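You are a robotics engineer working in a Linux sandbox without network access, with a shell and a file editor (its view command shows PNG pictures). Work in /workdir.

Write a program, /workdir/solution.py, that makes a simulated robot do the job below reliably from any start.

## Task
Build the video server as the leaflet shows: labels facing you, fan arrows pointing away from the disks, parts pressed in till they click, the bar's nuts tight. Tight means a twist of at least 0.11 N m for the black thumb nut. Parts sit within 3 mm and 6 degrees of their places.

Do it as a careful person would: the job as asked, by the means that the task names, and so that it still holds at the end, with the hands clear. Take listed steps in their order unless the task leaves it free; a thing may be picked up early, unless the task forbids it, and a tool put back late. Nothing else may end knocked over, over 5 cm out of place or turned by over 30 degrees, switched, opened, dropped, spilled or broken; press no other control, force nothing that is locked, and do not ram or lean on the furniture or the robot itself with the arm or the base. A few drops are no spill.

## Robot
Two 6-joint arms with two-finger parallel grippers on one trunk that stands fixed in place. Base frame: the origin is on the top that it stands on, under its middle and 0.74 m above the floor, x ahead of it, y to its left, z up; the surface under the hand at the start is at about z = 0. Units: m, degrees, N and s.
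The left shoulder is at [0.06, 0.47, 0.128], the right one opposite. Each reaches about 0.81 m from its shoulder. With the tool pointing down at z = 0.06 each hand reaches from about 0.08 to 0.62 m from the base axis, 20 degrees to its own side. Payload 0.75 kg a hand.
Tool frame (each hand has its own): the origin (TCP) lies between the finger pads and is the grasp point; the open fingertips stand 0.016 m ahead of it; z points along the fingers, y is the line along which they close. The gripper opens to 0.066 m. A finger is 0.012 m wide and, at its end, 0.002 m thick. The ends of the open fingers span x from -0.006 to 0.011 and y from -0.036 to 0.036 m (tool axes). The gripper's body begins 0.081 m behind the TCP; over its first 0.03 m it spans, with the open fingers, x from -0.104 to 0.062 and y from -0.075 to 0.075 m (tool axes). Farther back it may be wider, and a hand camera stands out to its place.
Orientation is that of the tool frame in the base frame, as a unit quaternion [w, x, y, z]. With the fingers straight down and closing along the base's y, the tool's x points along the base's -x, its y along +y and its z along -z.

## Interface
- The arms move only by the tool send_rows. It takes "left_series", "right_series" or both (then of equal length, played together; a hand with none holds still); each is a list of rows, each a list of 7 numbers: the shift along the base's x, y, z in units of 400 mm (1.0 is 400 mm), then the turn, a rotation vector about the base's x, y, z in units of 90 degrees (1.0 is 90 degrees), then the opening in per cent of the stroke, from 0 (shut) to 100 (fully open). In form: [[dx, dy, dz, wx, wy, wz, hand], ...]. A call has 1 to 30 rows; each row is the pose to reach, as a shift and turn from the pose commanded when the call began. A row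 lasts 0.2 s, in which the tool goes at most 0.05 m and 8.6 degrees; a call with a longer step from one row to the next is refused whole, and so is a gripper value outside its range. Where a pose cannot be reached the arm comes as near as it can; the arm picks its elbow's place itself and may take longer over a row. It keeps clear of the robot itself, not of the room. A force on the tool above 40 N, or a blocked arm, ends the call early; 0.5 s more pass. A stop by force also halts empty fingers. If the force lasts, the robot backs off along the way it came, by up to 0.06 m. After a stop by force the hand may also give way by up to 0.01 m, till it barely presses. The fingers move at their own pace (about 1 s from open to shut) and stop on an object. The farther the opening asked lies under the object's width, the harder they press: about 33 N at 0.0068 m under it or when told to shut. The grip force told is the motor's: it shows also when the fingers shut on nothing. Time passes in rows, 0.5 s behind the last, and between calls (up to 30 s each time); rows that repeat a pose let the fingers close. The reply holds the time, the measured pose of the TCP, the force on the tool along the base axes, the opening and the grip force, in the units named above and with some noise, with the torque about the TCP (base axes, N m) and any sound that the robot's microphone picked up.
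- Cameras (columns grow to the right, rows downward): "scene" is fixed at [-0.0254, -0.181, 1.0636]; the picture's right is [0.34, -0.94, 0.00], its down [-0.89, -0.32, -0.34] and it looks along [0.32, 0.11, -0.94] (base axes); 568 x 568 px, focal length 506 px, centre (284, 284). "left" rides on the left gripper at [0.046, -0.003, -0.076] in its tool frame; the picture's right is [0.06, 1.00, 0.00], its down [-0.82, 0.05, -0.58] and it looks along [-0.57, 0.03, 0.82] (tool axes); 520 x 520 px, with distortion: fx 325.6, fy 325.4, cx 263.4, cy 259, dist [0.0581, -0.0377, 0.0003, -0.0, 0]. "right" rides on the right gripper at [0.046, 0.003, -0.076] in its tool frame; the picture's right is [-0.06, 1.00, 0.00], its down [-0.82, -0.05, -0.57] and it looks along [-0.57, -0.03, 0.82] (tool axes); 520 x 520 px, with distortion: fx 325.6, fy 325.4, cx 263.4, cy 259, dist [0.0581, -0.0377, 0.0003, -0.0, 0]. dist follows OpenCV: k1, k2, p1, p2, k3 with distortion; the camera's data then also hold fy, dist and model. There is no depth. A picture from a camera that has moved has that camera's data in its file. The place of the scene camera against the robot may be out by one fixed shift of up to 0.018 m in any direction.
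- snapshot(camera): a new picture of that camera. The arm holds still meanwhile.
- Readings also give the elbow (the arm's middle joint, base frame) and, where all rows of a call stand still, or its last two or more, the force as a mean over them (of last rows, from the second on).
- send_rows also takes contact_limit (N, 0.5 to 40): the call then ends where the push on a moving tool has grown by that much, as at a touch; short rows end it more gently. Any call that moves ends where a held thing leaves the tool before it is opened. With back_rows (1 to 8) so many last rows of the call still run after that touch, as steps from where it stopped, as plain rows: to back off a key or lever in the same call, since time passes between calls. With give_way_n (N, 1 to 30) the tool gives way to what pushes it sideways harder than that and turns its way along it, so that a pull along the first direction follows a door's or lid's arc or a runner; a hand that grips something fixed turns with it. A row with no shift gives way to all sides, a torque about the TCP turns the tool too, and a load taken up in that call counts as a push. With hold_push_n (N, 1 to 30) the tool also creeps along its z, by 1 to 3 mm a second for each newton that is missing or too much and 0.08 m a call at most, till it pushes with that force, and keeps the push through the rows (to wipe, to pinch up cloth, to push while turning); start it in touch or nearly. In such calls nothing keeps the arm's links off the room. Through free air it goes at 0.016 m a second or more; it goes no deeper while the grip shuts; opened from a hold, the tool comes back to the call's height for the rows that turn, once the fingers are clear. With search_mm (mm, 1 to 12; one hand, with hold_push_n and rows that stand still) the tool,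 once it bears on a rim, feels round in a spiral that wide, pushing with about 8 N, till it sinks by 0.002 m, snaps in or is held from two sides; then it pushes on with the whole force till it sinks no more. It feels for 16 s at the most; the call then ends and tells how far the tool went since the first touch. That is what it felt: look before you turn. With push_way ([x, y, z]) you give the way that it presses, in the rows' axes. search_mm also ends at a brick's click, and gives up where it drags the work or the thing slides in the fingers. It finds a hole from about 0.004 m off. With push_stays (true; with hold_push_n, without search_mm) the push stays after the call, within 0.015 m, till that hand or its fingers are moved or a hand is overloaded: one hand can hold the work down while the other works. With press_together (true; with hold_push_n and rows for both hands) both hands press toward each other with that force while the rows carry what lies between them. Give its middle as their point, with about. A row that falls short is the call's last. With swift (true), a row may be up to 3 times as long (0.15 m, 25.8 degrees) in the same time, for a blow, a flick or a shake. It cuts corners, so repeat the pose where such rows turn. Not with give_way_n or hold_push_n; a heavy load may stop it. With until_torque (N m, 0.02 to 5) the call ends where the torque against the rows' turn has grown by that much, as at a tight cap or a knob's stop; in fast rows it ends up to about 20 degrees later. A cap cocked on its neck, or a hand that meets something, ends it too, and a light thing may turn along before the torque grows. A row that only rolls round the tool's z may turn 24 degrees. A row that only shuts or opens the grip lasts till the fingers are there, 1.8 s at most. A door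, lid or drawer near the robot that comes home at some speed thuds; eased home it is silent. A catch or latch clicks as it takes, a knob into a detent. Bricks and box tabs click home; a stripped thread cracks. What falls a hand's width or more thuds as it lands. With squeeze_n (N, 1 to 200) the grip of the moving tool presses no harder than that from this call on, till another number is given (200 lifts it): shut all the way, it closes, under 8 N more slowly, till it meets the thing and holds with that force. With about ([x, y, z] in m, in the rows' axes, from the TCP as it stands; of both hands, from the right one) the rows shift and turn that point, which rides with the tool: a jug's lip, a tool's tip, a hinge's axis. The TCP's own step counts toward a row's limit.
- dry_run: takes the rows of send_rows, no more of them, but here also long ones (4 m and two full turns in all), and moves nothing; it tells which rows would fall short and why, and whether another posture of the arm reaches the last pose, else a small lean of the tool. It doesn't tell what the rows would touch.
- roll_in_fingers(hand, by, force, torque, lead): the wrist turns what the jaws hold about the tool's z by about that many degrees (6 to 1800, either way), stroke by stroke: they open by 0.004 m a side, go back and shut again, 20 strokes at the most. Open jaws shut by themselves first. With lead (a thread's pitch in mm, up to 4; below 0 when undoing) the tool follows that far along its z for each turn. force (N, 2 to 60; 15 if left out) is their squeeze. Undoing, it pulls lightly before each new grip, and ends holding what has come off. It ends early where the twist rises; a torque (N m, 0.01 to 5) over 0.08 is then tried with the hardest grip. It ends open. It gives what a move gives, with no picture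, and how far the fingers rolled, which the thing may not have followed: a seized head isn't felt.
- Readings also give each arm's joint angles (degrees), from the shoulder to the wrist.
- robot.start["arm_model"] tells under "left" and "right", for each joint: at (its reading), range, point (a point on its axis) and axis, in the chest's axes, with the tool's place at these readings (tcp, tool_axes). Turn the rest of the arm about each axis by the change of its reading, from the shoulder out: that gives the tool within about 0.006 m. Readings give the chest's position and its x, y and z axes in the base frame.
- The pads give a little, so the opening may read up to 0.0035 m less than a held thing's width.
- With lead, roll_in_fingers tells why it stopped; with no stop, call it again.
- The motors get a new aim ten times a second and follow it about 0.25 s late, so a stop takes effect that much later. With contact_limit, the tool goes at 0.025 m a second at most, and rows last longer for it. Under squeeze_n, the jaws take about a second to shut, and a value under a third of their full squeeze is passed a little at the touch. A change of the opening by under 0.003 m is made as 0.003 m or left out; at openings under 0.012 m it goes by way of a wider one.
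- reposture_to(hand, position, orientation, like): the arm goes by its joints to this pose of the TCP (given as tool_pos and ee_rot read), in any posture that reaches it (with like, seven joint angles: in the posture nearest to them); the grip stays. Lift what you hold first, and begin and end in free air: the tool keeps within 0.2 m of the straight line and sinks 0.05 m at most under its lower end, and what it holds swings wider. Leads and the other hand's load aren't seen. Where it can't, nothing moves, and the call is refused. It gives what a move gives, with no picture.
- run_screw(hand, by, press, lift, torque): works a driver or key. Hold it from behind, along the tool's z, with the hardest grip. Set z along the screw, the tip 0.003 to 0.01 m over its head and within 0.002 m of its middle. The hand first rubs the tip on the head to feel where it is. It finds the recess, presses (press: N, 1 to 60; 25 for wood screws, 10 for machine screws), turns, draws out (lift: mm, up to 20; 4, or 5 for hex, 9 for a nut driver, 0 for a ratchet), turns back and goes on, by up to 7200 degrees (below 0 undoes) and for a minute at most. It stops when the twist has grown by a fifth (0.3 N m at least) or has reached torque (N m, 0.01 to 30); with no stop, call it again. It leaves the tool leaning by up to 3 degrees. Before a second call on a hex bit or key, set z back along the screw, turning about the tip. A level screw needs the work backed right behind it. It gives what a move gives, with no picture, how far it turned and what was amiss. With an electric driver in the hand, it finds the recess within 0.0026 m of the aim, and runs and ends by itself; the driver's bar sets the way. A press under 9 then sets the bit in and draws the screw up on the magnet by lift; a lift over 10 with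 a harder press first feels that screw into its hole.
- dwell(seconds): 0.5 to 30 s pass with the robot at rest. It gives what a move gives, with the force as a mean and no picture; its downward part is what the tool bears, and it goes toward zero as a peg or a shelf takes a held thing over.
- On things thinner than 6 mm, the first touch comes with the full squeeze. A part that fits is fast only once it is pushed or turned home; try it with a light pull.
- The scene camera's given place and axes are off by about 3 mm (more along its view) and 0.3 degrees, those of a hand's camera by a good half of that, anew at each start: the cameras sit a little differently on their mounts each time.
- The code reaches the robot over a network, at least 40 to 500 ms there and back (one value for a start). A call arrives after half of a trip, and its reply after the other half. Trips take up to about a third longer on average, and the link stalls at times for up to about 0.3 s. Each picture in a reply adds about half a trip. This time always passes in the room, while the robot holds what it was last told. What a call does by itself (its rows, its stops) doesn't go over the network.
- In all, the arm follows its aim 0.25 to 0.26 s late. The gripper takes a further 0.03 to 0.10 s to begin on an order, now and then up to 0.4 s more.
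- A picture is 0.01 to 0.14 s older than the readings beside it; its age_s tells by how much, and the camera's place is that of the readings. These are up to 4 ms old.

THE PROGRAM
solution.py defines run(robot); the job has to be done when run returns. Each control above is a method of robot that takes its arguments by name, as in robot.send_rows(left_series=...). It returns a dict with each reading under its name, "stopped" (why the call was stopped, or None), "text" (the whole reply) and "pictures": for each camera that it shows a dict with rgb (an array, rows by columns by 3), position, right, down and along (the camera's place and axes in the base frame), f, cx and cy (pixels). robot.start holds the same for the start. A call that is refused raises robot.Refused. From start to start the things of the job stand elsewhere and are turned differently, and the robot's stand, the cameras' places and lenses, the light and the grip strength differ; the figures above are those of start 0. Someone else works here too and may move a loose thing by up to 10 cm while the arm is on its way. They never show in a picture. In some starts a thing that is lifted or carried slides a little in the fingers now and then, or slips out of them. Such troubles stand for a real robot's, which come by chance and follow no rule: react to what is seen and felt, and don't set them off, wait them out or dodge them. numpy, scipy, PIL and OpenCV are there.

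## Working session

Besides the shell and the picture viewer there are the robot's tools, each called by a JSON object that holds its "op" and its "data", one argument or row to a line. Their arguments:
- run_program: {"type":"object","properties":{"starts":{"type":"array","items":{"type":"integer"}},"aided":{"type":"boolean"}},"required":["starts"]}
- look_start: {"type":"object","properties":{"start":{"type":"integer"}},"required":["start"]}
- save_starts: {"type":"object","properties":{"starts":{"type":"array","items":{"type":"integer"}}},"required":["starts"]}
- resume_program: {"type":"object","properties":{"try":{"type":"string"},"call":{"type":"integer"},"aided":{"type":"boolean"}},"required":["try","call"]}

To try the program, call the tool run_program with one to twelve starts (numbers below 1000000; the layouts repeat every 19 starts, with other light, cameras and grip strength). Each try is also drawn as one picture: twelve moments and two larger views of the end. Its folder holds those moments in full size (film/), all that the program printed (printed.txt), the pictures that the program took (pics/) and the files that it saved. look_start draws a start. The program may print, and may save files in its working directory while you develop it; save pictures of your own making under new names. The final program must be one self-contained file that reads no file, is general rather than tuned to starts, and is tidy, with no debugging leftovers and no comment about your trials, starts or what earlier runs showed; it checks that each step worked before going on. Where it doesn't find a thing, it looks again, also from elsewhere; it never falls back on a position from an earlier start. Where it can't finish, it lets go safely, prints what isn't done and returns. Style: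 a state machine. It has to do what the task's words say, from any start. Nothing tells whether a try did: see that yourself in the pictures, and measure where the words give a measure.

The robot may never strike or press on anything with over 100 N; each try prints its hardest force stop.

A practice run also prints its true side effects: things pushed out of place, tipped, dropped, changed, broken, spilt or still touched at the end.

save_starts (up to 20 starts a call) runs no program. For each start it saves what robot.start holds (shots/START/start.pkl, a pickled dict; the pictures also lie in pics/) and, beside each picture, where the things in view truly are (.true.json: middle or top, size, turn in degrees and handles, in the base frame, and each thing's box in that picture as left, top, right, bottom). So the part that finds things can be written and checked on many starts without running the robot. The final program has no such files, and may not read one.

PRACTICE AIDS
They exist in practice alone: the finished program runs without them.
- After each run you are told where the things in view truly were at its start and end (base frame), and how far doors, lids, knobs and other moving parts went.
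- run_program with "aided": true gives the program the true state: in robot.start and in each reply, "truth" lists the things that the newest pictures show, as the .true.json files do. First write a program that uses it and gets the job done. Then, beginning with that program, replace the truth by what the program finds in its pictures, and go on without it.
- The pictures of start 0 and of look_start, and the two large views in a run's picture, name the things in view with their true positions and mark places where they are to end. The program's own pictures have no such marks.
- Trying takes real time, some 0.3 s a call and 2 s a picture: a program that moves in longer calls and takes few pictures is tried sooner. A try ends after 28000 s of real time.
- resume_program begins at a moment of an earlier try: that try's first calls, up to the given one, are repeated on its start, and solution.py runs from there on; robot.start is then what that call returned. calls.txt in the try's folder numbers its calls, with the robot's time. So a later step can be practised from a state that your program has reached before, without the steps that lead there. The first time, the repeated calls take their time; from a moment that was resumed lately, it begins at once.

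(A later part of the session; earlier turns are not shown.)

```bash
cd /workdir; for f in dev/lib.py dev/devjob.py dev/t_job.py dev/replay.py dev/rec.py dev/show.py; do echo "## $f"; cat $f; done; cat /tmp/brief.sh /tmp/m.py /tmp/fs.sh
```

```text
## dev/lib.py
import glob as _g
for _f in sorted(_g.glob('/workdir/src/*.py')): exec(compile(open(_f).read(),_f,'exec'))
np.set_printoptions(suppress=True,precision=2,linewidth=170)
def render(view,scene,step=1):
    u,v=np.meshgrid(np.arange(0,view.size[0],step),np.arange(0,view.size[1],step))
    d,h,c=view.cast(scene,view.slopes(np.stack([u,v],-1).reshape(-1,2)))
    return np.nan_to_num(c.reshape(u.shape+(3,)),nan=60).clip(0,255).astype(np.uint8)
def overlay(view,scene,bodies=None,scale=2,crop=None,gamma=0.6,label=None):
    im=cv2.resize(view.rgb,None,fx=scale,fy=scale,interpolation=cv2.INTER_CUBIC); im=np.ascontiguousarray((255*(im/255.)**gamma).astype(np.uint8)[...,::-1])
    e=Edges(view,scene,scene if bodies is None else bodies,np.zeros(3),most=4000)
    if e.count:
        l=e.likeness_at(np.zeros((1,6)))[:,0]
        for p,a in zip(view.project(e.points),l): cv2.circle(im,tuple((((p+.5)*scale-.5)*8).astype(int)),7,(0,255,255) if a>0.55 else (0,0,255),-1,cv2.LINE_AA,3)
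    if crop is not None:
        c,h=crop; c=view.project(np.array(c,float)); im=cv2.getRectSubPix(im,(int(2*h*scale),)*2,tuple(((c+.5)*scale-.5).tolist()))
    im=np.ascontiguousarray(im[::-1,::-1])
    if label: cv2.putText(im,str(label),(2,14),0,.5,(255,0,255))
    return im
def sheet(ims,cols,path='/workdir/v/a.png'):
    ims=list(ims)
    while len(ims)%cols: ims.append(np.zeros_like(ims[0]))
    cv2.imwrite(path,np.vstack([np.hstack(ims[i:i+cols]) for i in range(0,len(ims),cols)]))
## dev/devjob.py
"""Logging round the Job."""
import resource
def instrument(job_class,clock,pictures=True):
    STATES='survey choose search examine plan approach grasp carry set_down insert press screw release check recover give_up finish'.split()
    def wrap_state(name):
        f=getattr(job_class,name)
        def g(self):
            c=time.process_time()
            try: return f(self)
            finally:
                a=self.arm; p=self.part; txt=''
                if name in('survey','search'): txt='missing '+str({k.name:n for k,n in self.finder.missing().items()})+(' at %s'%self.finder.visited[-1][:2] if self.finder.visited else '')
                if name=='survey': txt+='\n'+'\n'.join('      %s %s up %s share %.2f ev %s'%(q.kind.name,q.pose[:3,3].round(1),q.pose[2,:3].round(2),q.share,q.evidence.round()) for q in self.world.parts)
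                if name in('examine','approach') and p: txt='%s %s up %s share %.2f ev %s'%(p.kind.name,p.pose[:3,3].round(1),p.pose[2,:3].round(2),p.share,p.evidence.round())
                T=self.transfer
                if name=='plan' and T: q=T.arm.joints(np.array([T.start@T.grip,T.target@T.grip])); txt='%s %s w%.0f ->%s %s cost %.1f tilt %.0f/%.0f q %s'%(p.kind.name,T.arm.side,T.width,T.role,T.target[:3,3].round(),T.cost,*(deg(np.arccos(-(P@T.grip)[2,2]*.999999)) for P in (T.start,T.target)),q.round().astype(int).tolist())
                if name=='grasp': txt='width %.1f'%a.width+(' miss %s'%step_between(p.pose@T.grip,a.pose).round(1))
                if name=='carry' and a.load: txt='share %.2f in hand %s ev %s'%(p.share,step_between(inv(T.grip),p.in_hand).round(1),p.evidence.round())
                if name in('insert','press','set_down') and a.load: txt='height %.1f miss %s clicked %s F %s'%(self.height(),step_between(self.tool_at(self.height()),a.pose).round(1),a.clicked,a.reply.get(a.side+'_ft_force'))
                if name!='choose': print('%4d %6.1f cpu %4.1f %s %-8s %s'%(getattr(self.robot,'n',0),clock(self),time.process_time()-c,a.side[0],name,txt))
        g.__name__=name; setattr(job_class,name,g)
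    for n in STATES: wrap_state(n)
    move=World.move
    def moved(self,carrier,pose): print('      moved','chassis' if carrier is self.chassis else 'tray',step_between(carrier.pose,pose).round(1)); move(self,carrier,pose)
    World.move=moved
def rss(): return resource.getrusage(resource.RUSAGE_SELF).ru_maxrss/1024
## dev/t_job.py
exec(open('/workdir/dev/harness.py').read()); exec(open('/workdir/dev/devjob.py').read())
_T=[0.]
_read=Arm.read
def _read2(self,reply):
    _read(self,reply); _T[0]=reply.get('time_s',0)
    if reply.get('stopped') or reply.get('heard') or 'short' in reply.get('text',''): print('      !',str(reply.get('stopped'))[:90],'|',reply.get('heard'),'|',[l[:120] for l in extra(reply) if 'short' in l])
    for l in extra(reply):
        if 'felt' in l or 'sank' in l or 'search' in l: print('      ?',l[:160])
Arm.read=_read2
instrument(Job,lambda j:_T[0])
_rv=Finder.revisit
def _rv2(self,view,part):
    _rv(self,view,part); cv2.imwrite('o%04d_see.jpg'%JOB[0].robot.n,overlay(view,view.scene([part]),[part]+self.world.kit,label='%d %s'%(JOB[0].robot.n,part.kind.name)),[1,85])
Finder.revisit=_rv2
_fl=Arm.find_load
def _fl2(self,view):
    r=_fl(self,view); part=self.load; cv2.imwrite('o%04d_load.jpg'%JOB[0].robot.n,overlay(view,view.scene([part]),[part]+self.world.kit,label='%d %s'%(JOB[0].robot.n,part.kind.name)),[1,85]); return r
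Arm.find_load=_fl2
JOB=[]
@guarded
def run(robot):
    job=Job(robot); JOB.append(job)
    if 'UPTO' in globals(): job.steps=job.steps[:UPTO]
    t0=time.process_time()
    try: job.run()
    finally:
        msg='left %d setbacks %d cpu %.0f rss %.0f'%(len(job.steps),job.setbacks,time.process_time()-t0,rss()); print('END',msg); _print(msg)
## dev/replay.py
"""Replays a logged try with the source it ran with. usage: exec, then job=replay('012',start,n) stops when call n+1 is asked for."""
import sys,glob as _g,time; sys.path.insert(0,'/workdir/dev')
import rec
class Stop(BaseException): pass
class Replay:
    class Refused(Exception): pass
    def __init__(s,run):
        s.log=rec.load(run); s.n=0; s.until=1e9; s.start=s.full(0); s.hook=None
    def full(s,n):
        r=dict(s.log[n]['reply']); r['pictures']={c:dict(p,rgb=rec.rgb(p)) for c,p in r['pictures'].items()}; return r
    def __getattr__(s,name):
        def call(**k):
            if s.n>=s.until or s.n+1>=len(s.log): raise Stop
            s.n+=1; assert s.log[s.n]['name']==name,(s.n,name,s.log[s.n]['name']); return s.full(s.n)
        return call
def load_src(batch):
    for f in sorted(_g.glob(f'/workdir/runs/{batch}_src/*.py')): exec(compile(open(f).read(),f,'exec'),globals())
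    t=open('/workdir/dev/lib.py').read(); exec(t[t.index('np.set_printoptions'):],globals())
def replay(batch,start,n=1e9,quiet=True):
    R=Replay(f'/workdir/runs/{batch}_start{start}'); R.until=n; job=Job(R); JOB[:]=[job]
    import io,contextlib
    with contextlib.redirect_stdout(io.StringIO()) if quiet else contextlib.nullcontext():
        try: job.run()
        except Stop: pass
    return job
JOB=[]
def new_code(job,*names):
    """Takes the present versions of some source files."""
    for n in names: f=_g.glob(f'/workdir/src/{n}_*.py')[0]; exec(compile(open(f).read(),f,'exec'),globals())
    for o in [job,job.finder,*job.arms,*job.finder.views,*(a.lag for a in job.arms)]: o.__class__=globals()[type(o).__name__]
## dev/rec.py
import pickle,time,cv2,os,numpy as np
class Rec:
    """Wraps the robot and logs every call."""
    def __init__(s,robot):
        s.r=robot; s.Refused=robot.Refused; s.start=robot.start; s.n=0; s.note=None
        s.f=open('log.pkl','wb'); s.save('start',{},robot.start,0)
    def save(s,name,k,r,dt):
        d=dict(r); d['pictures']={c:{a:b for a,b in p.items() if a!='rgb'} for c,p in r.get('pictures',{}).items()}
        for c,p in r.get('pictures',{}).items(): d['pictures'][c]['png']=cv2.imencode('.png',p['rgb'])[1]
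        pickle.dump(dict(n=s.n,name=name,args=k,reply=d,dt=dt,note=s.note),s.f); s.f.flush()
    def __getattr__(s,name):
        def call(**k):
            t=time.time(); r=getattr(s.r,name)(**k)
            if name!='dry_run': s.n+=1
            s.save(name,k,r,time.time()-t); return r
        return call
def load(run):
    out=[]; f=open(os.path.join(run,'log.pkl'),'rb')
    while True:
        try: out.append(pickle.load(f))
        except (EOFError,pickle.UnpicklingError): return out
def rgb(p): return cv2.imdecode(p['png'],1)
## dev/show.py
from refine import *
import views as vw
V=getviews(); PS=pickle.load(open('poses.pkl','rb')); g=build(x0)
for v in V: v['view'].pose=PS[v['run'],v['n']]; v['R']=v['view'].pose[:3,:3]; v['c']=v['view'].pose[:3,3]
def draw(v):
    S=scene(g,v['run']); e=Edges(v['view'],S,S,np.zeros(3),most=6000); l=e.likeness_at(np.zeros((1,6)))[:,0]
    return [(e.points[l>.55],(0,255,255)),(e.points[l<=.55],(0,0,255))]
#!/bin/bash
# brief.sh run from to
awk -v a=$2 -v b=$3 '$1 ~ /^[0-9]+$/ {n=$1} n>=a && n<=b' /workdir/runs/$1/out.txt | grep -v "^      [a-z]* [a-z].* share .* ev \|Not done\|release  \|check  \| is in\|! None | snap\|^      ? " | sed 's/cpu  0\../ /; s/  */ /g; s/clicked/c/; s/ ev \[0.\]//; s/stopped in row//; s/; the comm.*|\(.*|\)/\1/' | cut -c1-${4:-125}
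import sys,cv2,numpy as np,glob
# m.py cols size crop(x0,y0,w in 1040 px) files...
cols,size=int(sys.argv[1]),int(sys.argv[2]); c=eval(sys.argv[3]); ims=[]
for a in sys.argv[4:]:
    r,n=a.split(':')
    for k in n.split(','):
        f=glob.glob('/workdir/runs/%s/o%04d_*.jpg'%(r.replace('s','_start'),int(k)))[0]; im=cv2.imread(f)
        if c: im=im[c[1]:c[1]+c[2],c[0]:c[0]+c[2]]
        im=cv2.resize(im,(size,size),interpolation=cv2.INTER_AREA); cv2.putText(im,r+':'+k,(2,size-5),0,.5,(255,0,255)); ims.append(im)
while len(ims)%cols: ims.append(np.zeros_like(ims[0]))
cv2.imwrite('/workdir/v/a.png',np.vstack([np.hstack(ims[i:i+cols]) for i in range(0,len(ims),cols)]))
#!/bin/bash
# summary of fake runs
cd /workdir; python -W error::RuntimeWarning dev/fake_run.py $1 > /tmp/f1.txt 2>&1 & python -W error::RuntimeWarning dev/fake_run.py $2 > /tmp/f2.txt 2>&1; wait
cat /tmp/f1.txt /tmp/f2.txt | grep -a "=== end\|Trouble\|Error\|File \|in something\|joint limit\|NOT\|not found\|moved" | cut -c1-170 | uniq -c
```

```bash
cd /workdir; cat dev/fake.py dev/fake_run.py; ls runs/012_start0 | head -20; du -sh runs; df -h /workdir | tail -1
```

```text
"""A crude stand-in for the robot (kinematics, lag, grasping, rendered pictures), to catch plain bugs."""
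import pickle,json,glob,time
KINDS={k.name:k for k,_ in STEPS}
def true_things(start):
    T=[]
    for f in glob.glob(f'/workdir/shots/{start%19}/pics/*.true.json'):
        for t in json.load(open(f))['things']:
            c=np.array(t['centre'])*1e3
            if not any(n==t['name'] and norm(c-d)<3 for n,d,*_ in T): T.append((t['name'],c,t.get('yaw'),t.get('tilt')))
    o=[c for n,c,*_ in T if n=='disk clamp bar'][0]-[10,205,20]; o[2]=0
    return o,[(n,c-o,y,t) for n,c,y,t in T]
def true_world(s,rng,fill=True):
    w=World(); w.unsurveyed=[]; o,T=true_things(s); w.stand.pose=shift(-o[0],-o[1],0)
    try: w.leaflet.pose=pickle.load(open(f'/tmp/leaflet{s%19}.pkl','rb'))
    except Exception: w.leaflet.pose=shift(215,10,0)
    for n,c,y,t in T:
        k=KINDS.get(n.replace(' drive','').replace('black ',''))
        if k is None: continue
        if k.racks and k is not PUSH_PIN:
            r=min(k.racks,key=lambda r:norm(r[:3,3]-c)); w.parts.append(Part(k,r@k.twins[rng.integers(len(k.twins))],w.tray)); continue
        if k is PUSH_PIN: A=rz(y+180*rng.integers(2))@upright(X)
        elif t<45: A=rz(y+90)@(rx(180) if k is POWER_MODULE and rng.random()<.5 else np.eye(4))
        elif k is CASE_FAN: A=rz(y)@upright(-Y)@ry(90*rng.integers(4))
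        else: A=rz(y+90+180*rng.integers(2))@upright(X)
        w.parts.append(Part(k,w.settled(k,placed(A,c))))
    if fill:
        for k,n in (collections.Counter(k for k,_ in STEPS)-collections.Counter(p.kind for p in w.parts)).items():
            for _ in range(n):
                while True:
                    if k.racks and k is not PUSH_PIN:
                        P=k.racks[rng.integers(len(k.racks))]
                        if all(norm(P[:3,3]-p.pose[:3,3])>20 for p in w.parts): w.parts.append(Part(k,P.copy(),w.tray)); break
                        continue
                    c=np.array([rng.uniform(100,170),rng.uniform(-350,-170) if k is not THUMB_NUT else rng.uniform(170,350),0])
                    if w.relief().height(c[0:1],c[1:2],5)[0]<=18: w.parts.append(Part(k,w.settled(k,placed(rz(rng.uniform(0,360))@upright(X if k is PUSH_PIN else -Y if k is CASE_FAN else Z),c)))); break
    return w
class Fake:
    class Refused(Exception): pass
    def __init__(s,start=0,log=print):
        s.rng=rng=np.random.default_rng(start); s.log=log
        s.start=pickle.load(open(f'/workdir/shots/{start%19}/start.pkl','rb')); s.t=0; s.world=true_world(start,rng); s.base=s.world.stand.pose; s.cpu=0
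        s.A={}
        for side in ('left','right'):
            w,x,y,z=s.start[side+'_ee_rot']; T=shift(*1000*np.array(s.start[side+'_tool_pos'])); T[:3,:3]=Rotation.from_quat([x,y,z,w]).as_matrix()
            a=s.A[side]=type('A',(),{})(); a.chain=Chain(side); a.q=a.chain.joints(T); a.lag=Lag(a.chain); a.cmd=a.chain.tool(a.lag.aim(a.q)); a.mount=inv(T)@camera_pose(s.start['pictures'][side]); a.w=66.
            a.off=rng.normal(size=6)*1.3; a.held=None; a.side=side
        s.quiet=0; s.turned={}; s.done=set(); s.heard=None
    def true(s,a): return s.base@a.chain.tool(a.q+a.off)
    def reply(s,stopped=None):
        r=dict(pictures={},stopped=stopped,text='',time_s=round(s.t,1))
        if s.heard: r['heard']=s.heard; s.heard=None
        for side,a in s.A.items():
            T=a.chain.tool(a.q); x,y,z,w=Rotation.from_matrix(T[:3,:3]).as_quat(); r[side+'_tool_pos']=list(T[:3,3]/1000); r[side+'_ee_rot']=[w,x,y,z]; r[side+'_width']=(a.w-.6*(a.held is not None))/1000
            r[side+'_joint angles']=list(np.insert(a.q,2,0)); r[side+'_ft_force']=[0,0,0]
        return r
    def seat_of(s,p):
        for i,(k,seat) in enumerate(STEPS):
            if k is p.kind and norm(seat[:2,3]-p.pose[:2,3])<4 and p.pose[2,3]<seat[2,3]+k.fitting.entry+1: return i,seat
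        for r in p.kind.racks:
            if norm(r[:2,3]-p.pose[:2,3])<4 and p.pose[2,3]<r[2,3]+p.kind.fitting.entry+1: return None,r
        return None,None
    def go(s,a,cmd,extra=0):
        aim=a.chain.joints(cmd); assert np.isfinite(aim).all(),'unreachable'
        if ((aim<a.chain.LOW-1.5)|(aim>a.chain.HIGH+1.5)).any(): s.log('   FAKE: joint limit',a.side,aim.round())
        a.cmd=cmd; a.lag.weight=a.held.kind.weight if a.held else 0
        mid=2*aim-a.lag.aim(aim); mid=aim-(a.lag.aim(mid)-mid); band=np.abs(a.lag.aim(mid,np.ones(6))-a.lag.aim(mid))*(1+.15*s.rng.normal(size=6))
        q0=a.q; a.q=np.clip(a.q,mid-band,mid+band); p=a.held
        if p:
            if p.kind is THUMB_NUT and p in s.turned:
                s.turned[p]+=(a.q[5]-q0[5])*a.chain.sign; p.pose=placed(p.pose,np.r_[p.pose[:2,3],110-4.7*min(s.turned[p]/2100,1)]); return
            i,seat=s.seat_of(p); old=p.pose; p.pose=s.true(a)@a.rel
            if seat is not None and old[2,3]<seat[2,3]+1.5 and p.pose[2,3]<seat[2,3]+.5:
                deep=seat[2,3]-p.pose[2,3]; a.q=q0; p.pose=old
                if i is not None and p.kind.fitting.force and deep*1.5+extra>.6*p.kind.fitting.force and i not in s.done: s.heard='snap'; s.done.add(i)
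                return
            i,seat=s.seat_of(p)
            depth=(seat[2,3]+p.kind.fitting.end*(i is not None)-p.pose[2,3]) if seat is not None else (s.world.floor(apply(p.pose,p.kind.skin))-apply(p.pose,p.kind.skin)[:,2]).max()
            if depth>0:
                a.q=a.chain.joints(shift(z=depth)@a.chain.tool(a.q)); p.pose=s.true(a)@a.rel
                if i is not None and p.kind is THUMB_NUT: s.turned[p]=0; s.log('   FAKE: nut on stud, off',(p.pose[:2,3]-seat[:2,3]).round(1)); p.pose=placed(np.eye(4),np.r_[seat[:2,3],110]); s.done.add(i)
                if i is not None and p.kind.fitting.force and depth*1.5+extra>.6*p.kind.fitting.force and i not in s.done: s.heard='snap'; s.done.add(i)
        if s.rng.random()<.5:
            R=s.world.relief(*([p] if p else [])); pts,_=hand_skin(round(a.w)); g=R.above(s.true(a)[None],pts)[0]
            if g<-1 and s.t>s.quiet and not (a.w<30 and abs(s.true(a)[2,3]-100)<15): s.quiet=s.t+5; s.log('   FAKE: hand in something by %.1f at'%-g,s.true(a)[:3,3].round())
    def fingers(s,a,want):
        T=s.true(a)
        if a.held and want>a.w+.5:
            p=a.held; a.held=None; i,seat=s.seat_of(p)
            if p in s.turned: pass
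            elif seat is not None:
                best=min((seat@t for t in p.kind.alike),key=lambda P:gap_between(P,p.pose)[1]); g=gap_between(best,p.pose)
                s.log('   FAKE: %s let go %s off %.1f mm %.1f deg'%(p.kind.name,'in seat' if i is not None else 'in rack',*g),'' if i is None or i in s.done or not p.kind.fitting.force else 'NOT CLICKED'); p.pose=best if g[1]<20 else p.pose
                if i is not None: s.done.add(i)
            else:
                P=s.world.settled(p.kind,p.pose); s.log('   FAKE: %s put down, moves %.1f mm %.1f deg'%(p.kind.name,*gap_between(P,p.pose))); p.pose=P
        if not a.held and want<a.w:
            for p in s.world.parts:
                l=apply(inv(T)@p.pose,skin(p.shape.solids,2)) if norm(p.pose[:3,3]-T[:3,3])<110 else np.zeros((0,3))
                l=l[(np.abs(l[:,0]-3.8)<5+.3*(16-l[:,2]))&(l[:,2]<16)&(l[:,2]>0)&(np.abs(l[:,1])<a.w/2+2)]
                if len(l) and np.ptp(l[:,1])>want:
                    a.w=min(np.ptp(l[:,1]),a.w); a.held=p; a.rel=shift(y=-(l[:,1].max()+l[:,1].min())/2)@inv(T)@p.pose; break
        if not a.held: a.w=want
    def send_rows(s,**k):
        t0=time.process_time(); stopped=None
        for side,a in s.A.items():
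            rows=k.get(side+'_series')
            if not rows: continue
            assert len(rows)<=30 and all(0<=r[6]<=100 for r in rows); json.dumps(k)
            P=[a.cmd]+[nudged(a.cmd,np.array(r[:6])*np.repeat([400,90],3)) for r in rows]
            for u,v in zip(P,P[1:]): g=gap_between(u,v); assert g[0]<50 and g[1]<(24 if g[0]<1e-6 else 8.6),g
            for r,T in zip(rows,P[1:]):
                s.go(a,T); s.fingers(a,r[6]*.66); s.t+=.2
                if 'until_torque' in k and a.held and s.turned.get(a.held,0)>2100 and T is not P[1]: stopped='the torque grew'; a.cmd=a.chain.tool(a.q); break
            if 'hold_push_n' in k:
                for _ in range(30):
                    z=s.true(a)[2,3]; s.go(a,shift(z=-1.5)@a.cmd,k['hold_push_n'])
                    if s.true(a)[2,3]>z-.1 and _>3: break
                s.t+=2
            s.t+=.6
        s.cpu+=time.process_time()-t0; return s.reply(stopped)
    def reposture_to(s,hand,position,orientation):
        w,x,y,z=orientation; T=shift(*1000*np.array(position)); T[:3,:3]=Rotation.from_quat([x,y,z,w]).as_matrix(); s.go(s.A[hand],T); s.t+=.85; return s.reply()
    def snapshot(s,camera):
        t0=time.process_time(); a=s.A[camera]; p=dict(s.start['pictures'][camera]); C=a.chain.tool(a.q)@a.mount
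        p.update(position=list(C[:3,3]/1000),right=list(C[:3,0]),down=list(C[:3,1]),along=list(C[:3,2]))
        v=View(p,s.true(a)@a.mount); p['rgb']=cv2.GaussianBlur(render(v,s.world.bodies()+[Body(Shape(finger_solids(a.w,BLACK)),s.true(a))]),(0,0),.7); s.t+=.3
        s.cpu+=time.process_time()-t0; return dict(pictures={camera:p},stopped=None,text='')
import sys,time,traceback
exec(open('/workdir/dev/lib.py').read()); exec(open('/workdir/dev/fake.py').read()); exec(open('/workdir/dev/devjob.py').read())
instrument(Job,lambda j:j.robot.t)
for s in map(int,sys.argv[1:]):
    print('=== start',s); R=Fake(s); t0=time.process_time(); job=Job(R)
    try: job.run()
    except Exception: print(traceback.format_exc())
    print('=== end',s,'sim %.0f cpu %.0f rss %.0f done %d setbacks %d'%(R.t,time.process_time()-t0-R.cpu,rss(),len(R.done),job.setbacks))
calls.txt
film
film.png
log.pkl
o0041_see.jpg
out.txt
pics
printed.txt
solution.py
1.7G	runs
/dev/vda        252G  3.3G   78G   4% /
```

```bash
cd /workdir; cat dev/harness.py; /tmp/brief.sh 012_start2 40 400 150
```

```text
import sys,time,pickle,traceback; sys.path.insert(0,'/workdir/dev')
exec(open('/workdir/dev/lib.py').read())
from rec import Rec
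_out=open('out.txt','w',buffering=1); _print=print
def print(*a,**k): _print(*a,file=_out,**k)
def extra(r): return [l for l in r['text'].split('\n') if not l.startswith(('left_','right_','chest','time_s','left joints','right joints'))]
_n=[0]
def shot(view,name,bodies=None,**k):
    _n[0]+=1; cv2.imwrite('o%03d_%s.jpg'%(_n[0],name),overlay(view,view.scene(bodies or []),bodies or view.scenery,label=name,**k),[1,90])
def guarded(f):
    def run(robot):
        try: f(Rec(robot))
        except Exception: print(traceback.format_exc()); _print('EXC',traceback.format_exc()[-300:])
    return run
def truth(start=None):
    """true parts in the kit frame: list of (name, centre, yaw, tilt)"""
    import json,glob
    if start is None: start=int(os.getcwd().split('start')[-1]) if 'start' in os.getcwd() else 1
    T=[]
    for f in glob.glob(f'/workdir/shots/{start%19}/pics/*.true.json'):
        for t in json.load(open(f))['things']:
            c=np.array(t['centre'])*1e3
            if not any(n==t['name'] and norm(c-d)<3 for n,d,*_ in T): T.append((t['name'],c,t.get('yaw'),t.get('tilt')))
    o=[c for n,c,*_ in T if n=='disk clamp bar'][0]-[10,205,20]; o[2]=0
    return [(n,c-o,y,t) for n,c,y,t in T]
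 41 74.2 r approach heat sink [ 130.1 -205.2 22.3] up [ 0. -0. 1.] share 0.89
 44 79.5 r grasp width 39.0 miss [ 0. 0.2 0.9 0.1 -0.3 -0.1]
 46 84.2 r carry share 0.78 in hand [ 0.1 0. 1. -0.1 0.1 0.1]
 51 91.3 r insert height 1.5 miss [ 0.6 0.9 0. 0.2 -0.1 -0.1] c False F [-1.3, -3.7, 5.0]
 56 96.3 r plan push pin right w13 ->rack [ 135. -340. 19.] cost 14.1 tilt 45/45 q [[11, 34, 94, 63, 41, -98], [37, 43, 74, -34, 94, -43]]
 59 103.7 r approach push pin [ 237. -279. 6.4] up [1. 0. 0.] share 0.82
 62 108.2 r grasp width 11.4 miss [ 1.9 -0.7 1.3 0.4 -0. -0.2]
 64 114.4 r carry 
Trouble in carry: the push pin is not in the hand
 66 117.4 r recover 
 68 119.3 r search missing {'push pin': 1} at [ 135.5 -339.83]
 70 121.9 r search missing {'push pin': 1} at [ 18.07 -371.12]
 72 125.3 r search missing {'push pin': 1} at [ 230. -290.]
 74 128.0 r search missing {'push pin': 1} at [ 164. -448.]
 76 131.0 r search missing {'push pin': 1} at [ 18. -326.]
 79 137.4 l search missing {'push pin': 1} at [-142. 518.]
 81 140.3 l search missing {'push pin': 1} at [-75.8 377.72]
 84 145.9 r search missing {'push pin': 1} at [-246. -334.]
 84 145.9 r plan push pin right w13 ->spot [-200. -140. 7.] cost 19.7 tilt 0/0 q [[10, 33, 82, 0, 65, -74], [78, 14, 114, 0, 52, -9]]
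 86 150.5 r approach push pin [ 202.7 -418.5 6.2] up [1. 0. 0.] share 0.96
 90 156.7 r grasp width 11.5 miss [ 0.6 -0.2 -0.6 -0. -0.3 0.1]
 92 162.0 r carry share 0.73 in hand [-0.7 0. 0.5 -0. 2.8 -0.2]
 94 164.9 r set_down height 0.1 miss [-0.7 0.5 -0. 0.4 -0.1 0.1] c False F [-0.8, -2.4, 5.1]
 97 168.5 r plan push pin right w13 ->rack [ 135. -340. 19.] cost 13.5 tilt 53/38 q [[69, 8, 152, 150, 35, -165], [5, 19, 113, 52, 47, 76]]
 100 177.8 r approach push pin [-202. -139. 6.2] up [-1. 0. 0.01] share 0.85
 106 186.1 r grasp width 11.6 miss [-1.7 1.3 1.6 0.6 0. -0. ]
 109 194.5 r carry share 0.81 in hand [-1.5 -0.4 7.1 0.4 4.1 -0.1]
 109 194.5 r plan push pin right w13 ->rack [ 135. -340. 19.] cost 9.1 tilt 37/33 q [[5, 17, 111, 49, 50, 80], [33, 13, 118, -47, 35, -92]]
 112 205.9 r carry 
Trouble in carry: the push pin is not in the hand
 114 208.5 r recover 
 116 210.2 r search missing {} at [ 137.09 -340.3 ]
 116 210.2 r plan push pin right w21 ->spot [-200. -140. 7.] cost 19.1 tilt 0/0 q [[25, 21, 101, 0, 58, -40], [78, 15, 113, 0, 52, 66]]
 118 215.0 r approach push pin [ 101.5 -325.6 14.5] up [1. 0. 0.] share 0.93
 122 221.0 r grasp width 19.9 miss [-0. -0.2 -0.4 -0.1 0.2 -0.1]
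 124 226.8 r carry share 0.76 in hand [ 0.1 -0.2 -1. 0.2 -0.1 -0.2]
 126 229.6 r set_down height 0.7 miss [ 0.3 -0.6 0. 0. -0.1 -0.1] c False F [0.4, -0.3, 8.2]
 129 233.2 r plan push pin right w13 ->rack [ 135. -290. 19.] cost 12.9 tilt 53/38 q [[59, 10, 147, 116, 40, -152], [16, 17, 117, 58, 31, 91]]
 132 243.1 r approach push pin [-198.9 -138.9 6.1] up [ 1. -0. 0.01] share 0.84
 137 250.4 r grasp width 11.7 miss [-0.1 0.9 1.6 0.3 0.2 -0.3]
 140 259.7 r carry share 0.89 in hand [-0.2 -0.4 6.1 -0. 3. -0.6]
 140 259.7 r plan push pin right w13 ->rack [ 135. -290. 19.] cost 9.2 tilt 37/34 q [[16, 14, 116, 52, 33, 97], [36, 14, 118, -48, 27, -101]]
 143 271.8 r carry share 0.43 in hand [0.1 0.1 0.1 0. 0.1 0.1]
 148 278.6 r insert height 1.7 miss [ 0.6 0.4 -0.1 0.1 -0.2 0.1] c False F [0.1, 0.7, 5.5]
 151 282.2 r plan push pin right w13 ->seat [ -64. -126. 30.] cost 1.6 tilt 0/0 q [[27, 28, 87, 0, 65, 0], [61, 22, 95, 0, 63, -26]]
 153 287.7 r approach push pin [ 135.3 -290.3 19.2] up [0. 0. 1.] share 0.29
 155 289.6 r search missing {'push pin': 1} at [ 135.3 -290.3]
 157 292.0 r search missing {'push pin': 1} at [ 52. -346.]
 159 295.0 r search missing {'push pin': 1} at [ 136. -180.]
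 161 297.4 r search missing {'push pin': 1} at [ 36. -246.]
 163 300.4 r search missing {'push pin': 1} at [ 218. -378.]
 165 302.8 r search missing {'push pin': 1} at [ 130. -402.]
 167 305.3 r search missing {'push pin': 1} at [ 166. -302.]
 169 308.2 r search missing {'push pin': 1} at [ 184. -210.]
 169 308.2 r plan push pin right w13 ->seat [ -64. -126. 30.] cost 1.6 tilt 0/0 q [[21, 24, 93, 0, 62, -6], [61, 22, 95, 0, 63, -26]]
 171 312.2 r approach push pin [ 135.7 -340.7 19.1] up [ 0. -0. 1.] share 0.95
 174 317.1 r grasp width 11.5 miss [-0.5 0.4 0.3 0.1 -0.2 0. ]
 176 322.0 r carry share 0.79 in hand [-0.7 -0.1 0.2 -0.4 -3.8 0. ]
 180 327.9 r insert height 4.5 miss [ 0.2 0.5 0. 0.1 -0.1 -0.1] c False F [1.2, 0.0, 9.9]
 181 329.9 r press height -1.6 miss [ 0.2 0.5 -0. -0.2 0.3 -0.1] c True F [3.1, 4.8, 10.2]
 186 336.8 r search missing {} at [ 56. -392.]
 186 336.8 r plan push pin right w13 ->seat [-64. -54. 30.] cost 0.1 tilt 0/0 q [[21, 24, 93, 0, 62, -6], [65, 33, 76, 0, 71, -22]]
 188 340.0 r approach push pin [ 135.6 -340.7 19.5] up [0. 0. 1.] share 0.29
 190 341.9 r search missing {'push pin': 1} at [ 135.58 -340.71]
 192 344.3 r search missing {'push pin': 1} at [ 40. -374.]
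 194 347.4 r search missing {'push pin': 1} at [ 218. -418.]
 196 350.6 r search missing {'push pin': 1} at [ -3.64 -271.66]
 198 353.7 r search missing {'push pin': 1} at [ 168. -256.]
 200 356.8 r search missing {'push pin': 1} at [ 122. -454.]
 202 359.5 r search missing {'push pin': 1} at [ 135.59 -289.91]
 204 361.9 r search missing {'push pin': 1} at [ 160. -352.]
 206 364.3 r search missing {'push pin': 1} at [ 96. -388.]
 208 367.0 r search missing {'push pin': 1} at [ 30. -292.]
 210 369.8 r search missing {'push pin': 1} at [ 162. -300.]
 212 372.4 r search missing {'push pin': 1} at [ 154. -366.]
 214 375.9 r search missing {'push pin': 1} at [ 172. -226.]
 216 378.9 r search missing {'push pin': 1} at [ 66. -422.]
 218 381.3 r search missing {'push pin': 1} at [ 28. -372.]
 220 384.2 r search missing {'push pin': 1} at [ 110. -390.]
 222 386.8 r search missing {'push pin': 1} at [ 160. -294.]
 225 393.5 l search missing {'push pin': 1} at [-262. 232.]
 227 396.6 l search missing {'push pin': 1} at [-129.03 49.58]
 230 403.5 r search missing {'push pin': 1} at [ 178. -208.]
 232 408.1 r search missing {'push pin': 1} at [ -94. -528.]
 234 411.3 r search missing {'push pin': 1} at [ 30. -286.]
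 236 415.5 r search missing {'push pin': 1} at [-260. -54.]
 239 423.2 l search missing {'push pin': 1} at [302. 456.]
 241 427.3 l search missing {'push pin': 1} at [377.88 201.39]
 244 436.1 r search missing {'push pin': 1} at [-126.36 -91.88]
 246 440.0 r search missing {'push pin': 1} at [ 96. -452.]
 248 442.8 r search missing {'push pin': 1} at [ 162. -362.]
 251 449.5 l search missing {'push pin': 1} at [170. 186.]
 253 453.7 l search missing {'push pin': 1} at [-170. 368.]
The push pin was not found.
 255 458.1 l finish 
 255 458.1 l give_up 
END left 14 setbacks 2 cpu 47 rss 311
```

```bash
cd /workdir; python /tmp/m.py 4 330 "(320,300,400)" 012s2:59,64,100,109,112,132,140,143,153,171,176,188
```

```text
Traceback (most recent call last):
  File "/tmp/m.py", line 7, in <module>
    f=glob.glob('/workdir/runs/%s/o%04d_*.jpg'%(r.replace('s','_start'),int(k)))[0]; im=cv2.imread(f)
      ~~~~~~~~~~~~~~~~~~~~~~~~~~~~~~~~~~~~~~~~~~~~~~~~~~~~~~~~~~~~~~~~~~~~~~~~~~^^^
IndexError: list index out of range
```

View /workdir/v/a.png

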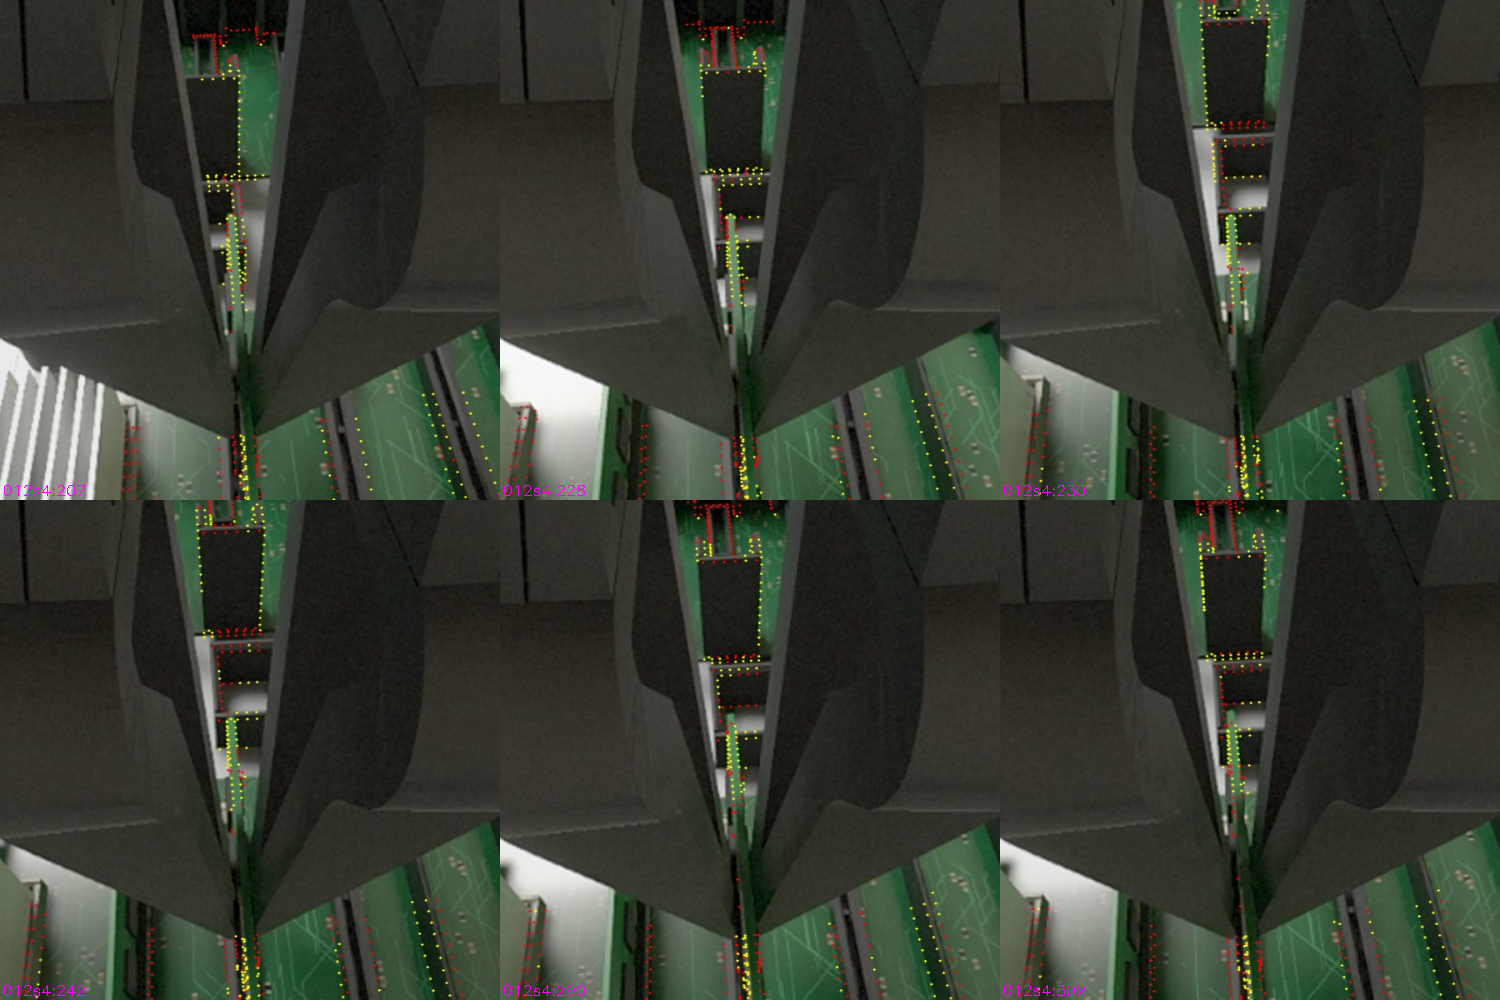

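```bash
cd /workdir; ls runs/012_start2/*.jpg | xargs -n1 basename | tr '\n' ' '; sed -i 's|f=glob.glob(\(.*\))\[0\]; im=cv2.imread(f)|f=(glob.glob(\1) or [None])[0]\n        if f is None: print("no",r,k); continue\n        im=cv2.imread(f)|' /tmp/m.py; python /tmp/m.py 4 330 "(320,300,400)" 012s2:59,64,100,109,112,132,140,143,153,171,176,188
```

```text
o0041_see.jpg o0046_load.jpg o0058_see.jpg o0064_load.jpg o0086_see.jpg o0092_load.jpg o0099_see.jpg o0109_load.jpg o0112_load.jpg o0118_see.jpg o0124_load.jpg o0131_see.jpg o0140_load.jpg o0143_load.jpg o0153_see.jpg o0171_see.jpg o0176_load.jpg o0188_see.jpg no 012s2 59
no 012s2 100
no 012s2 132
```

```bash
cd /workdir; python /tmp/m.py 4 330 "(320,250,400)" 012s2:58,64,92,109,112,124,140,143,153,171,176,188
```

```text
(no output)
```

View /workdir/v/a.png

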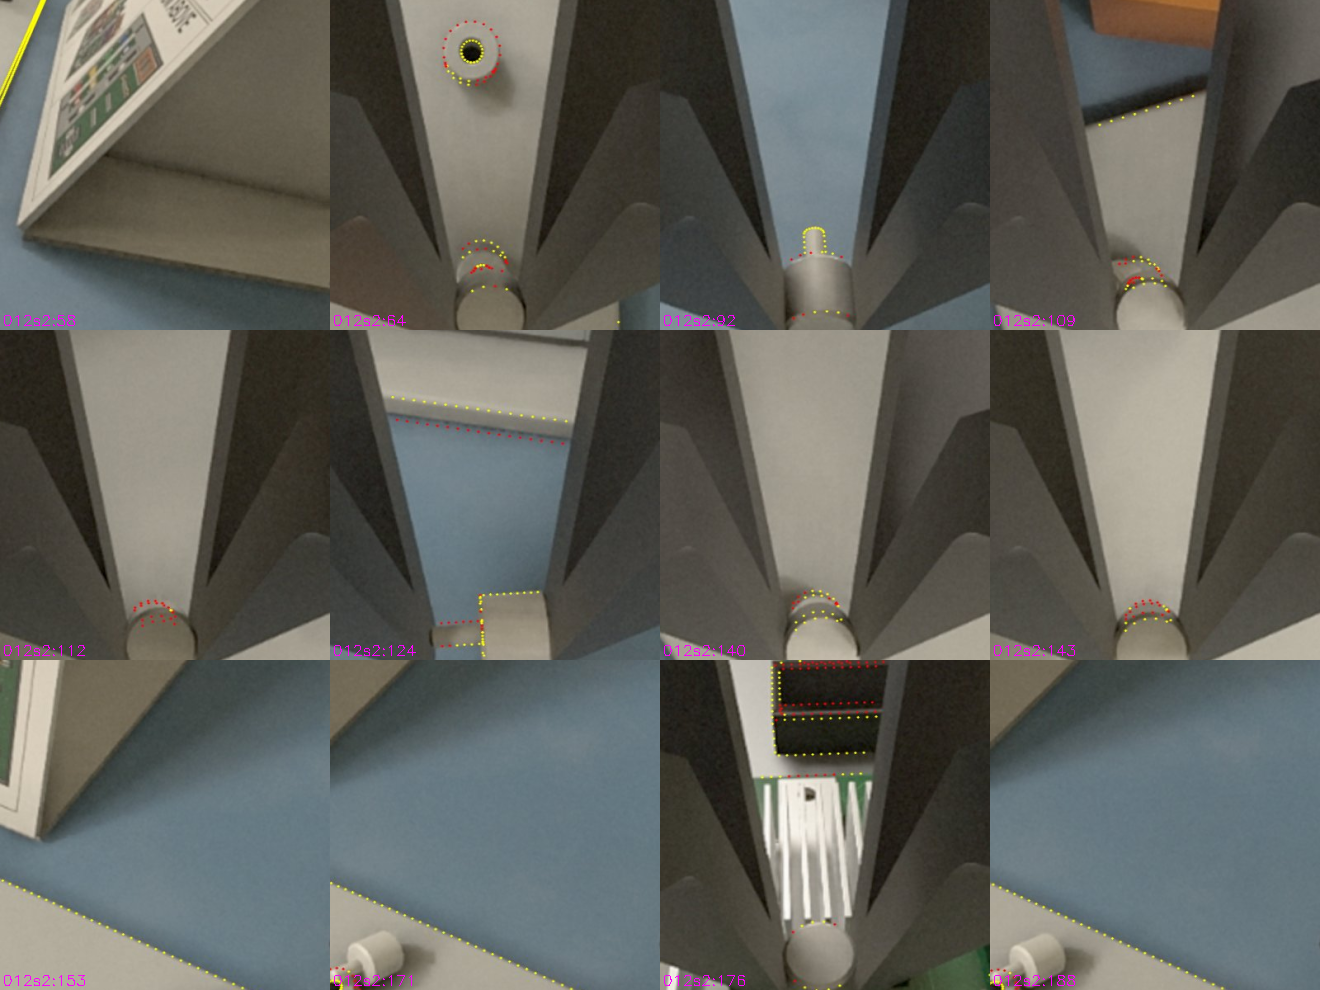

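```bash
cd /workdir; for s in 1 3 4 7; do echo "== $s"; awk '/ plan /{n=$7" "$8} / grasp /{w=$8} / carry /{print $1, n, w, $0}' runs/012_start$s/out.txt | sed 's/ *[0-9]* *[0-9.]* cpu *[0-9.]* . carry *share/ /; s/ev \[.*//; s/  */ /g; s/in hand//' | cut -c1-80 | paste - - ; done; grep -h "moved\|thud" runs/012_start*/out.txt | head -20
```

```text
== 1
47 heat sink 39.0 0.76  [ 0. -0.1 -0.2 0.4 -0.5 0.1] 	63 push pin 11.6 0.62  [-0.6 0.6 0.6 -0.3 -0.8 0.8] 
75 push pin 11.7 0.48  [-0.4 0.1 0.5 -0.2 0.4 0.2] 	89 push pin 11.6 0.80  [-2.6 -0.4 3.8 0.4 2.6 0. ] 
92 push pin 11.6 0.68  [ 0.4 -0.1 -0.1 0.2 -2.4 0. ] 	110 push pin 19.9 0.31  [ 0.7 0.4 1.2 -0. 0.2 0.3] 
125 push pin 11.6 0.68  [-0.4 -0. 0.5 0.1 -2.2 0.1] 	141 memory module 2.5 0.77  [ 0.8 -0.1 0.6 0.5 -0.3 -0.1] 
162 memory module 2.5 0.68  [ 0.1 -0. 0.4 0.2 -0.3 -0.2] 	179 camera power 0.2 0.74  [ 1.1 -0.2 -0.6 0.1 -0. -0.1] 
197 power module 45.5 0.85  [-0.3 0.3 0. -0.4 0.4 0.1] 	209 power module 25.5 0.83  [ 0.9 -0.1 -0.1 -0.1 0.4 0.2] 
222 power module 25.5 0.81  [ 0.2 0. -1.1 -0. 0.2 0.1] 	236 case fan 24.0 0.75  [-0.1 -0.1 0.6 -0.4 0.2 -0.1] 
252 case fan 24.0 0.65  [-0.5 -0.2 0.1 0.1 0.1 -0.1] 	270 red disk 14.5 0.99  [ 0.4 0.1 0. 0.1 0.4 -0.2] 
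284 yellow disk 14.5 1.00  [ 1.1 0.1 -0.5 -0.1 0.3 0. ] 	300 green disk 14.5 0.99  [ 0.7 0.1 0.3 -0.2 0.5 0.1] 
317 blue disk 14.5 0.95  [ 0.6 -0.1 0.1 0.1 0.5 0.2] 	331 blue disk 14.5 0.84  [-1.2 -2.2 0.8 1.5 1.2 3.4] 
346 blue disk 14.5 0.93  [ 0.1 0.1 0.3 -0.2 -0.1 -0. ] 	361 disk clamp 17.0 0.69  [ 0.1 0.1 -1.7 -0.1 0.1 -0.1] 
376 thumb nut 18.9 0.84  [-0.3 0. -0.4 -0.2 -0.5 -0. ] 	443 thumb nut 18.7 0.72  [-0.2 -0. -0.2 -0. 2.1 0. ] 
== 3
67 heat sink 39.0 0.77  [-0.6 -0.1 -1.1 0.4 -0.4 0.2] 	85 push pin 19.9 0.73  [-0.8 0.2 -0.5 0.5 -0.2 -0.5] 
100 push pin 11.5 0.90  [-2.5 -0.7 10.9 0.4 12. -0.6] 	103 push pin 11.5 0.45  [ 0.2 0.2 0.1 -0.1 0.2 -0. ] 
135 push pin 11.5 0.43  [-1.3 -0.2 -0.9 0. -1.8 -0.2] 	148 push pin 11.5 0.97  [-0. -0. 0.3 0. -0.1 -0. ] 
165 push pin 11.5 0.79  [-0.3 0. -0.1 0.5 -2. 0. ] 	180 push pin 11.5 0.97  [-0. -0.2 0.8 -0.1 -0.8 0.4] 
197 push pin 11.5 0.51  [ 0. -0.5 0.8 0.2 -0.4 -0.1] 	214 memory module 2.4 0.79  [-0.4 -0.1 0.6 -0.2 -1. -0.2] 
234 memory module 2.4 0.69  [-0.6 -0. -0.1 0.1 -0.4 -0.1] 	251 camera power 0.1 0.69  [-0.7 -0.1 0.5 -0.1 -0.6 -0.1] 
269 power module 45.4 0.83  [ 0.2 -0.4 0.3 0.2 0.1 0.2] 	281 power module 25.3 0.56  [ 0.1 -0.1 -0.9 -0.1 0.4 -0.3] 
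298 power module 25.3 1.00  [-0.6 -0.2 -1. -0.1 -0.2 -0.2] 	316 power module 25.5 0.81  [-0.1 -0.1 0.1 0.5 -0.2 -1. ] 
334 power module 25.3 0.76  [-0.7 0. -1. -0.2 -0.1 -0.1] 	349 case fan 58.9 0.72  [-0. -0.2 0.2 0. 0.4 -0.1] 
364 case fan 58.9 0.68  [-1.3 0.1 1.1 -0.2 1.5 -0.3] 	378 case fan 23.8 0.77  [ 0.3 -0. 0.3 0.2 0.5 0.3] 
400 red disk 14.5 1.00  [ 0.5 0.1 -2. -0.3 0.3 -0. ] 	420 yellow disk 14.5 1.00  [ 0.4 0. -1.6 0.2 0.4 -0.2] 
437 green disk 14.5 0.98  [-0.6 0. -0.7 -0.1 0.3 -0.1] 	454 blue disk 14.5 0.96  [ 1.4 0. -1.4 0.2 0.6 -0.1] 
467 blue disk 14.5 0.81  [-0.1 -0.7 0.1 1. 0.1 -0.4] 	478 blue disk 14.5 0.98  [ 0.1 -0.9 -0.1 1.2 0. -0.7] 
494 blue disk 14.5 0.96  [ 0.5 0. 0.3 0.2 0.4 -0. ] 	510 blue disk 14.5 0.83  [-0.7 -0. 0.6 0.1 0.4 0.1] 
529 disk clamp 16.9 0.69  [-0.5 0.1 -0.7 -0.1 0.2 -0.3] 	547 thumb nut 18.0 0.57  [-1.2 0. 0. -0.2 -0.8 -0. ] 
629 thumb nut 18.7 0.88  [-0.6 0.1 1. -0.1 0.2 -0. ] 	
== 4
69 heat sink 38.9 0.75  [-1.4 -0.1 -0.7 0.1 -0.6 0.1] 	88 push pin 11.5 0.90  [-1.6 -0.2 4. -0.4 -4.3 -0.6] 
90 push pin 11.5 0.52  [ 0.1 -0. 0. -0. -0.1 -0. ] 	106 push pin 11.5 0.84  [-1.5 -0.2 -0.1 0. -2.5 0. ] 
193 push pin 11.5 0.91  [-0.2 -0.1 0.5 0.1 0.9 0.1] 	207 memory module 2.2 0.67  [-0.6 -0.1 0.2 -0.1 -0.5 -0.1] 
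228 memory module 2.2 0.69  [-3.9 -0.3 5.4 0.3 -9.1 -0.4] 	230 memory module 2.2 0.80  [-0.1 -0.1 0.2 0.2 0.9 0.1] 
242 memory module 2.2 0.78  [ 0.3 -0. -0. 0.3 0.4 0.1] 	254 memory module 2.2 0.78  [-0.1 0. 0.1 -0.2 0.5 0.1] 
265 memory module 2.2 0.75  [-0. -0. -0.1 0.3 0.5 -0.1] 	277 memory module 2.2 0.66  [ 0.1 -0. -0.1 0.1 0.5 -0.2] 
290 memory module 2.2 0.59  [-0.1 -0. -0.1 0. 0.1 0.1] 	302 memory module 2.2 0.62  [ 0.1 -0. -0.2 0.1 0.3 0.1] 
316 memory module 2.2 0.63  [-0.1 0.1 -0.1 -0.3 0.4 -0.2] 	327 memory module 2.2 0.54  [-0. -0. -0.1 0.3 0.5 0.2] 
341 memory module 2.2 0.45  [ 0.1 0.1 -0.2 -0. -0.8 -0.5] 	355 memory module 2.2 0.42  [-0.1 -0.1 -0.1 -0.1 -0.1 -0.2] 
== 7
47 heat sink 39.0 0.75  [-0.8 -0. -0.8 0.4 -0.2 0.3] 	63 push pin 11.4 0.71  [-0.9 0.1 -0.5 -0. -0.1 -0.1] 
77 push pin 11.4 0.84  [-1.6 -0.1 6.5 -0.1 1.7 -0.2] 	80 push pin 11.4 80 159.0 cpu 0.2 r carry 
94 push pin 11.4 0.65  [-0.8 0.1 0. -0.1 1.2 -0.1] 	108 push pin 11.7 0.85  [-2.3 -0.2 5.7 0.4 -1.3 0.2] 
110 push pin 11.7 0.91  [-0. -0. 0. 0. -0.2 0. ] 	130 push pin 11.4 0.37  [-0.9 0. 0.9 -0.1 -0.1 0.1] 
144 push pin 11.4 0.81  [-0.9 -0.1 -0.8 0. -2.5 0. ] 	
      moved chassis [ 3.   2.  -0.1  0.  -0.  -1.4]
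      moved chassis [-3.3 -1.2 -0.1  0.   0.   1.1]
      moved chassis [ 0.4 -0.5  0.1 -0.   0.   0.7]
      moved chassis [ 2.2  3.   0.1 -0.   0.   0.9]
      moved tray [-0.8  1.5 -0.  -0.   0.   0.2]
      moved tray [ 1.  -2.4 -0.  -0.  -0.  -0.1]
      moved chassis [ 2.6  2.2 -0.1  0.  -0.  -1.6]
      moved chassis [ 3.1 -1.9 -0.1  0.   0.   1.3]
      moved chassis [-5.1 -1.4 -0.   0.  -0.   0.4]
      moved chassis [ 1.1  3.5  0.  -0.   0.  -2.1]
      moved chassis [ 1.7  0.   0.  -0.   0.   0.6]
      moved chassis [ 2.8 -2.8  0.  -0.  -0.   1.7]
      moved chassis [-5.9  0.8  0.1 -0.   0.  -0.3]
```

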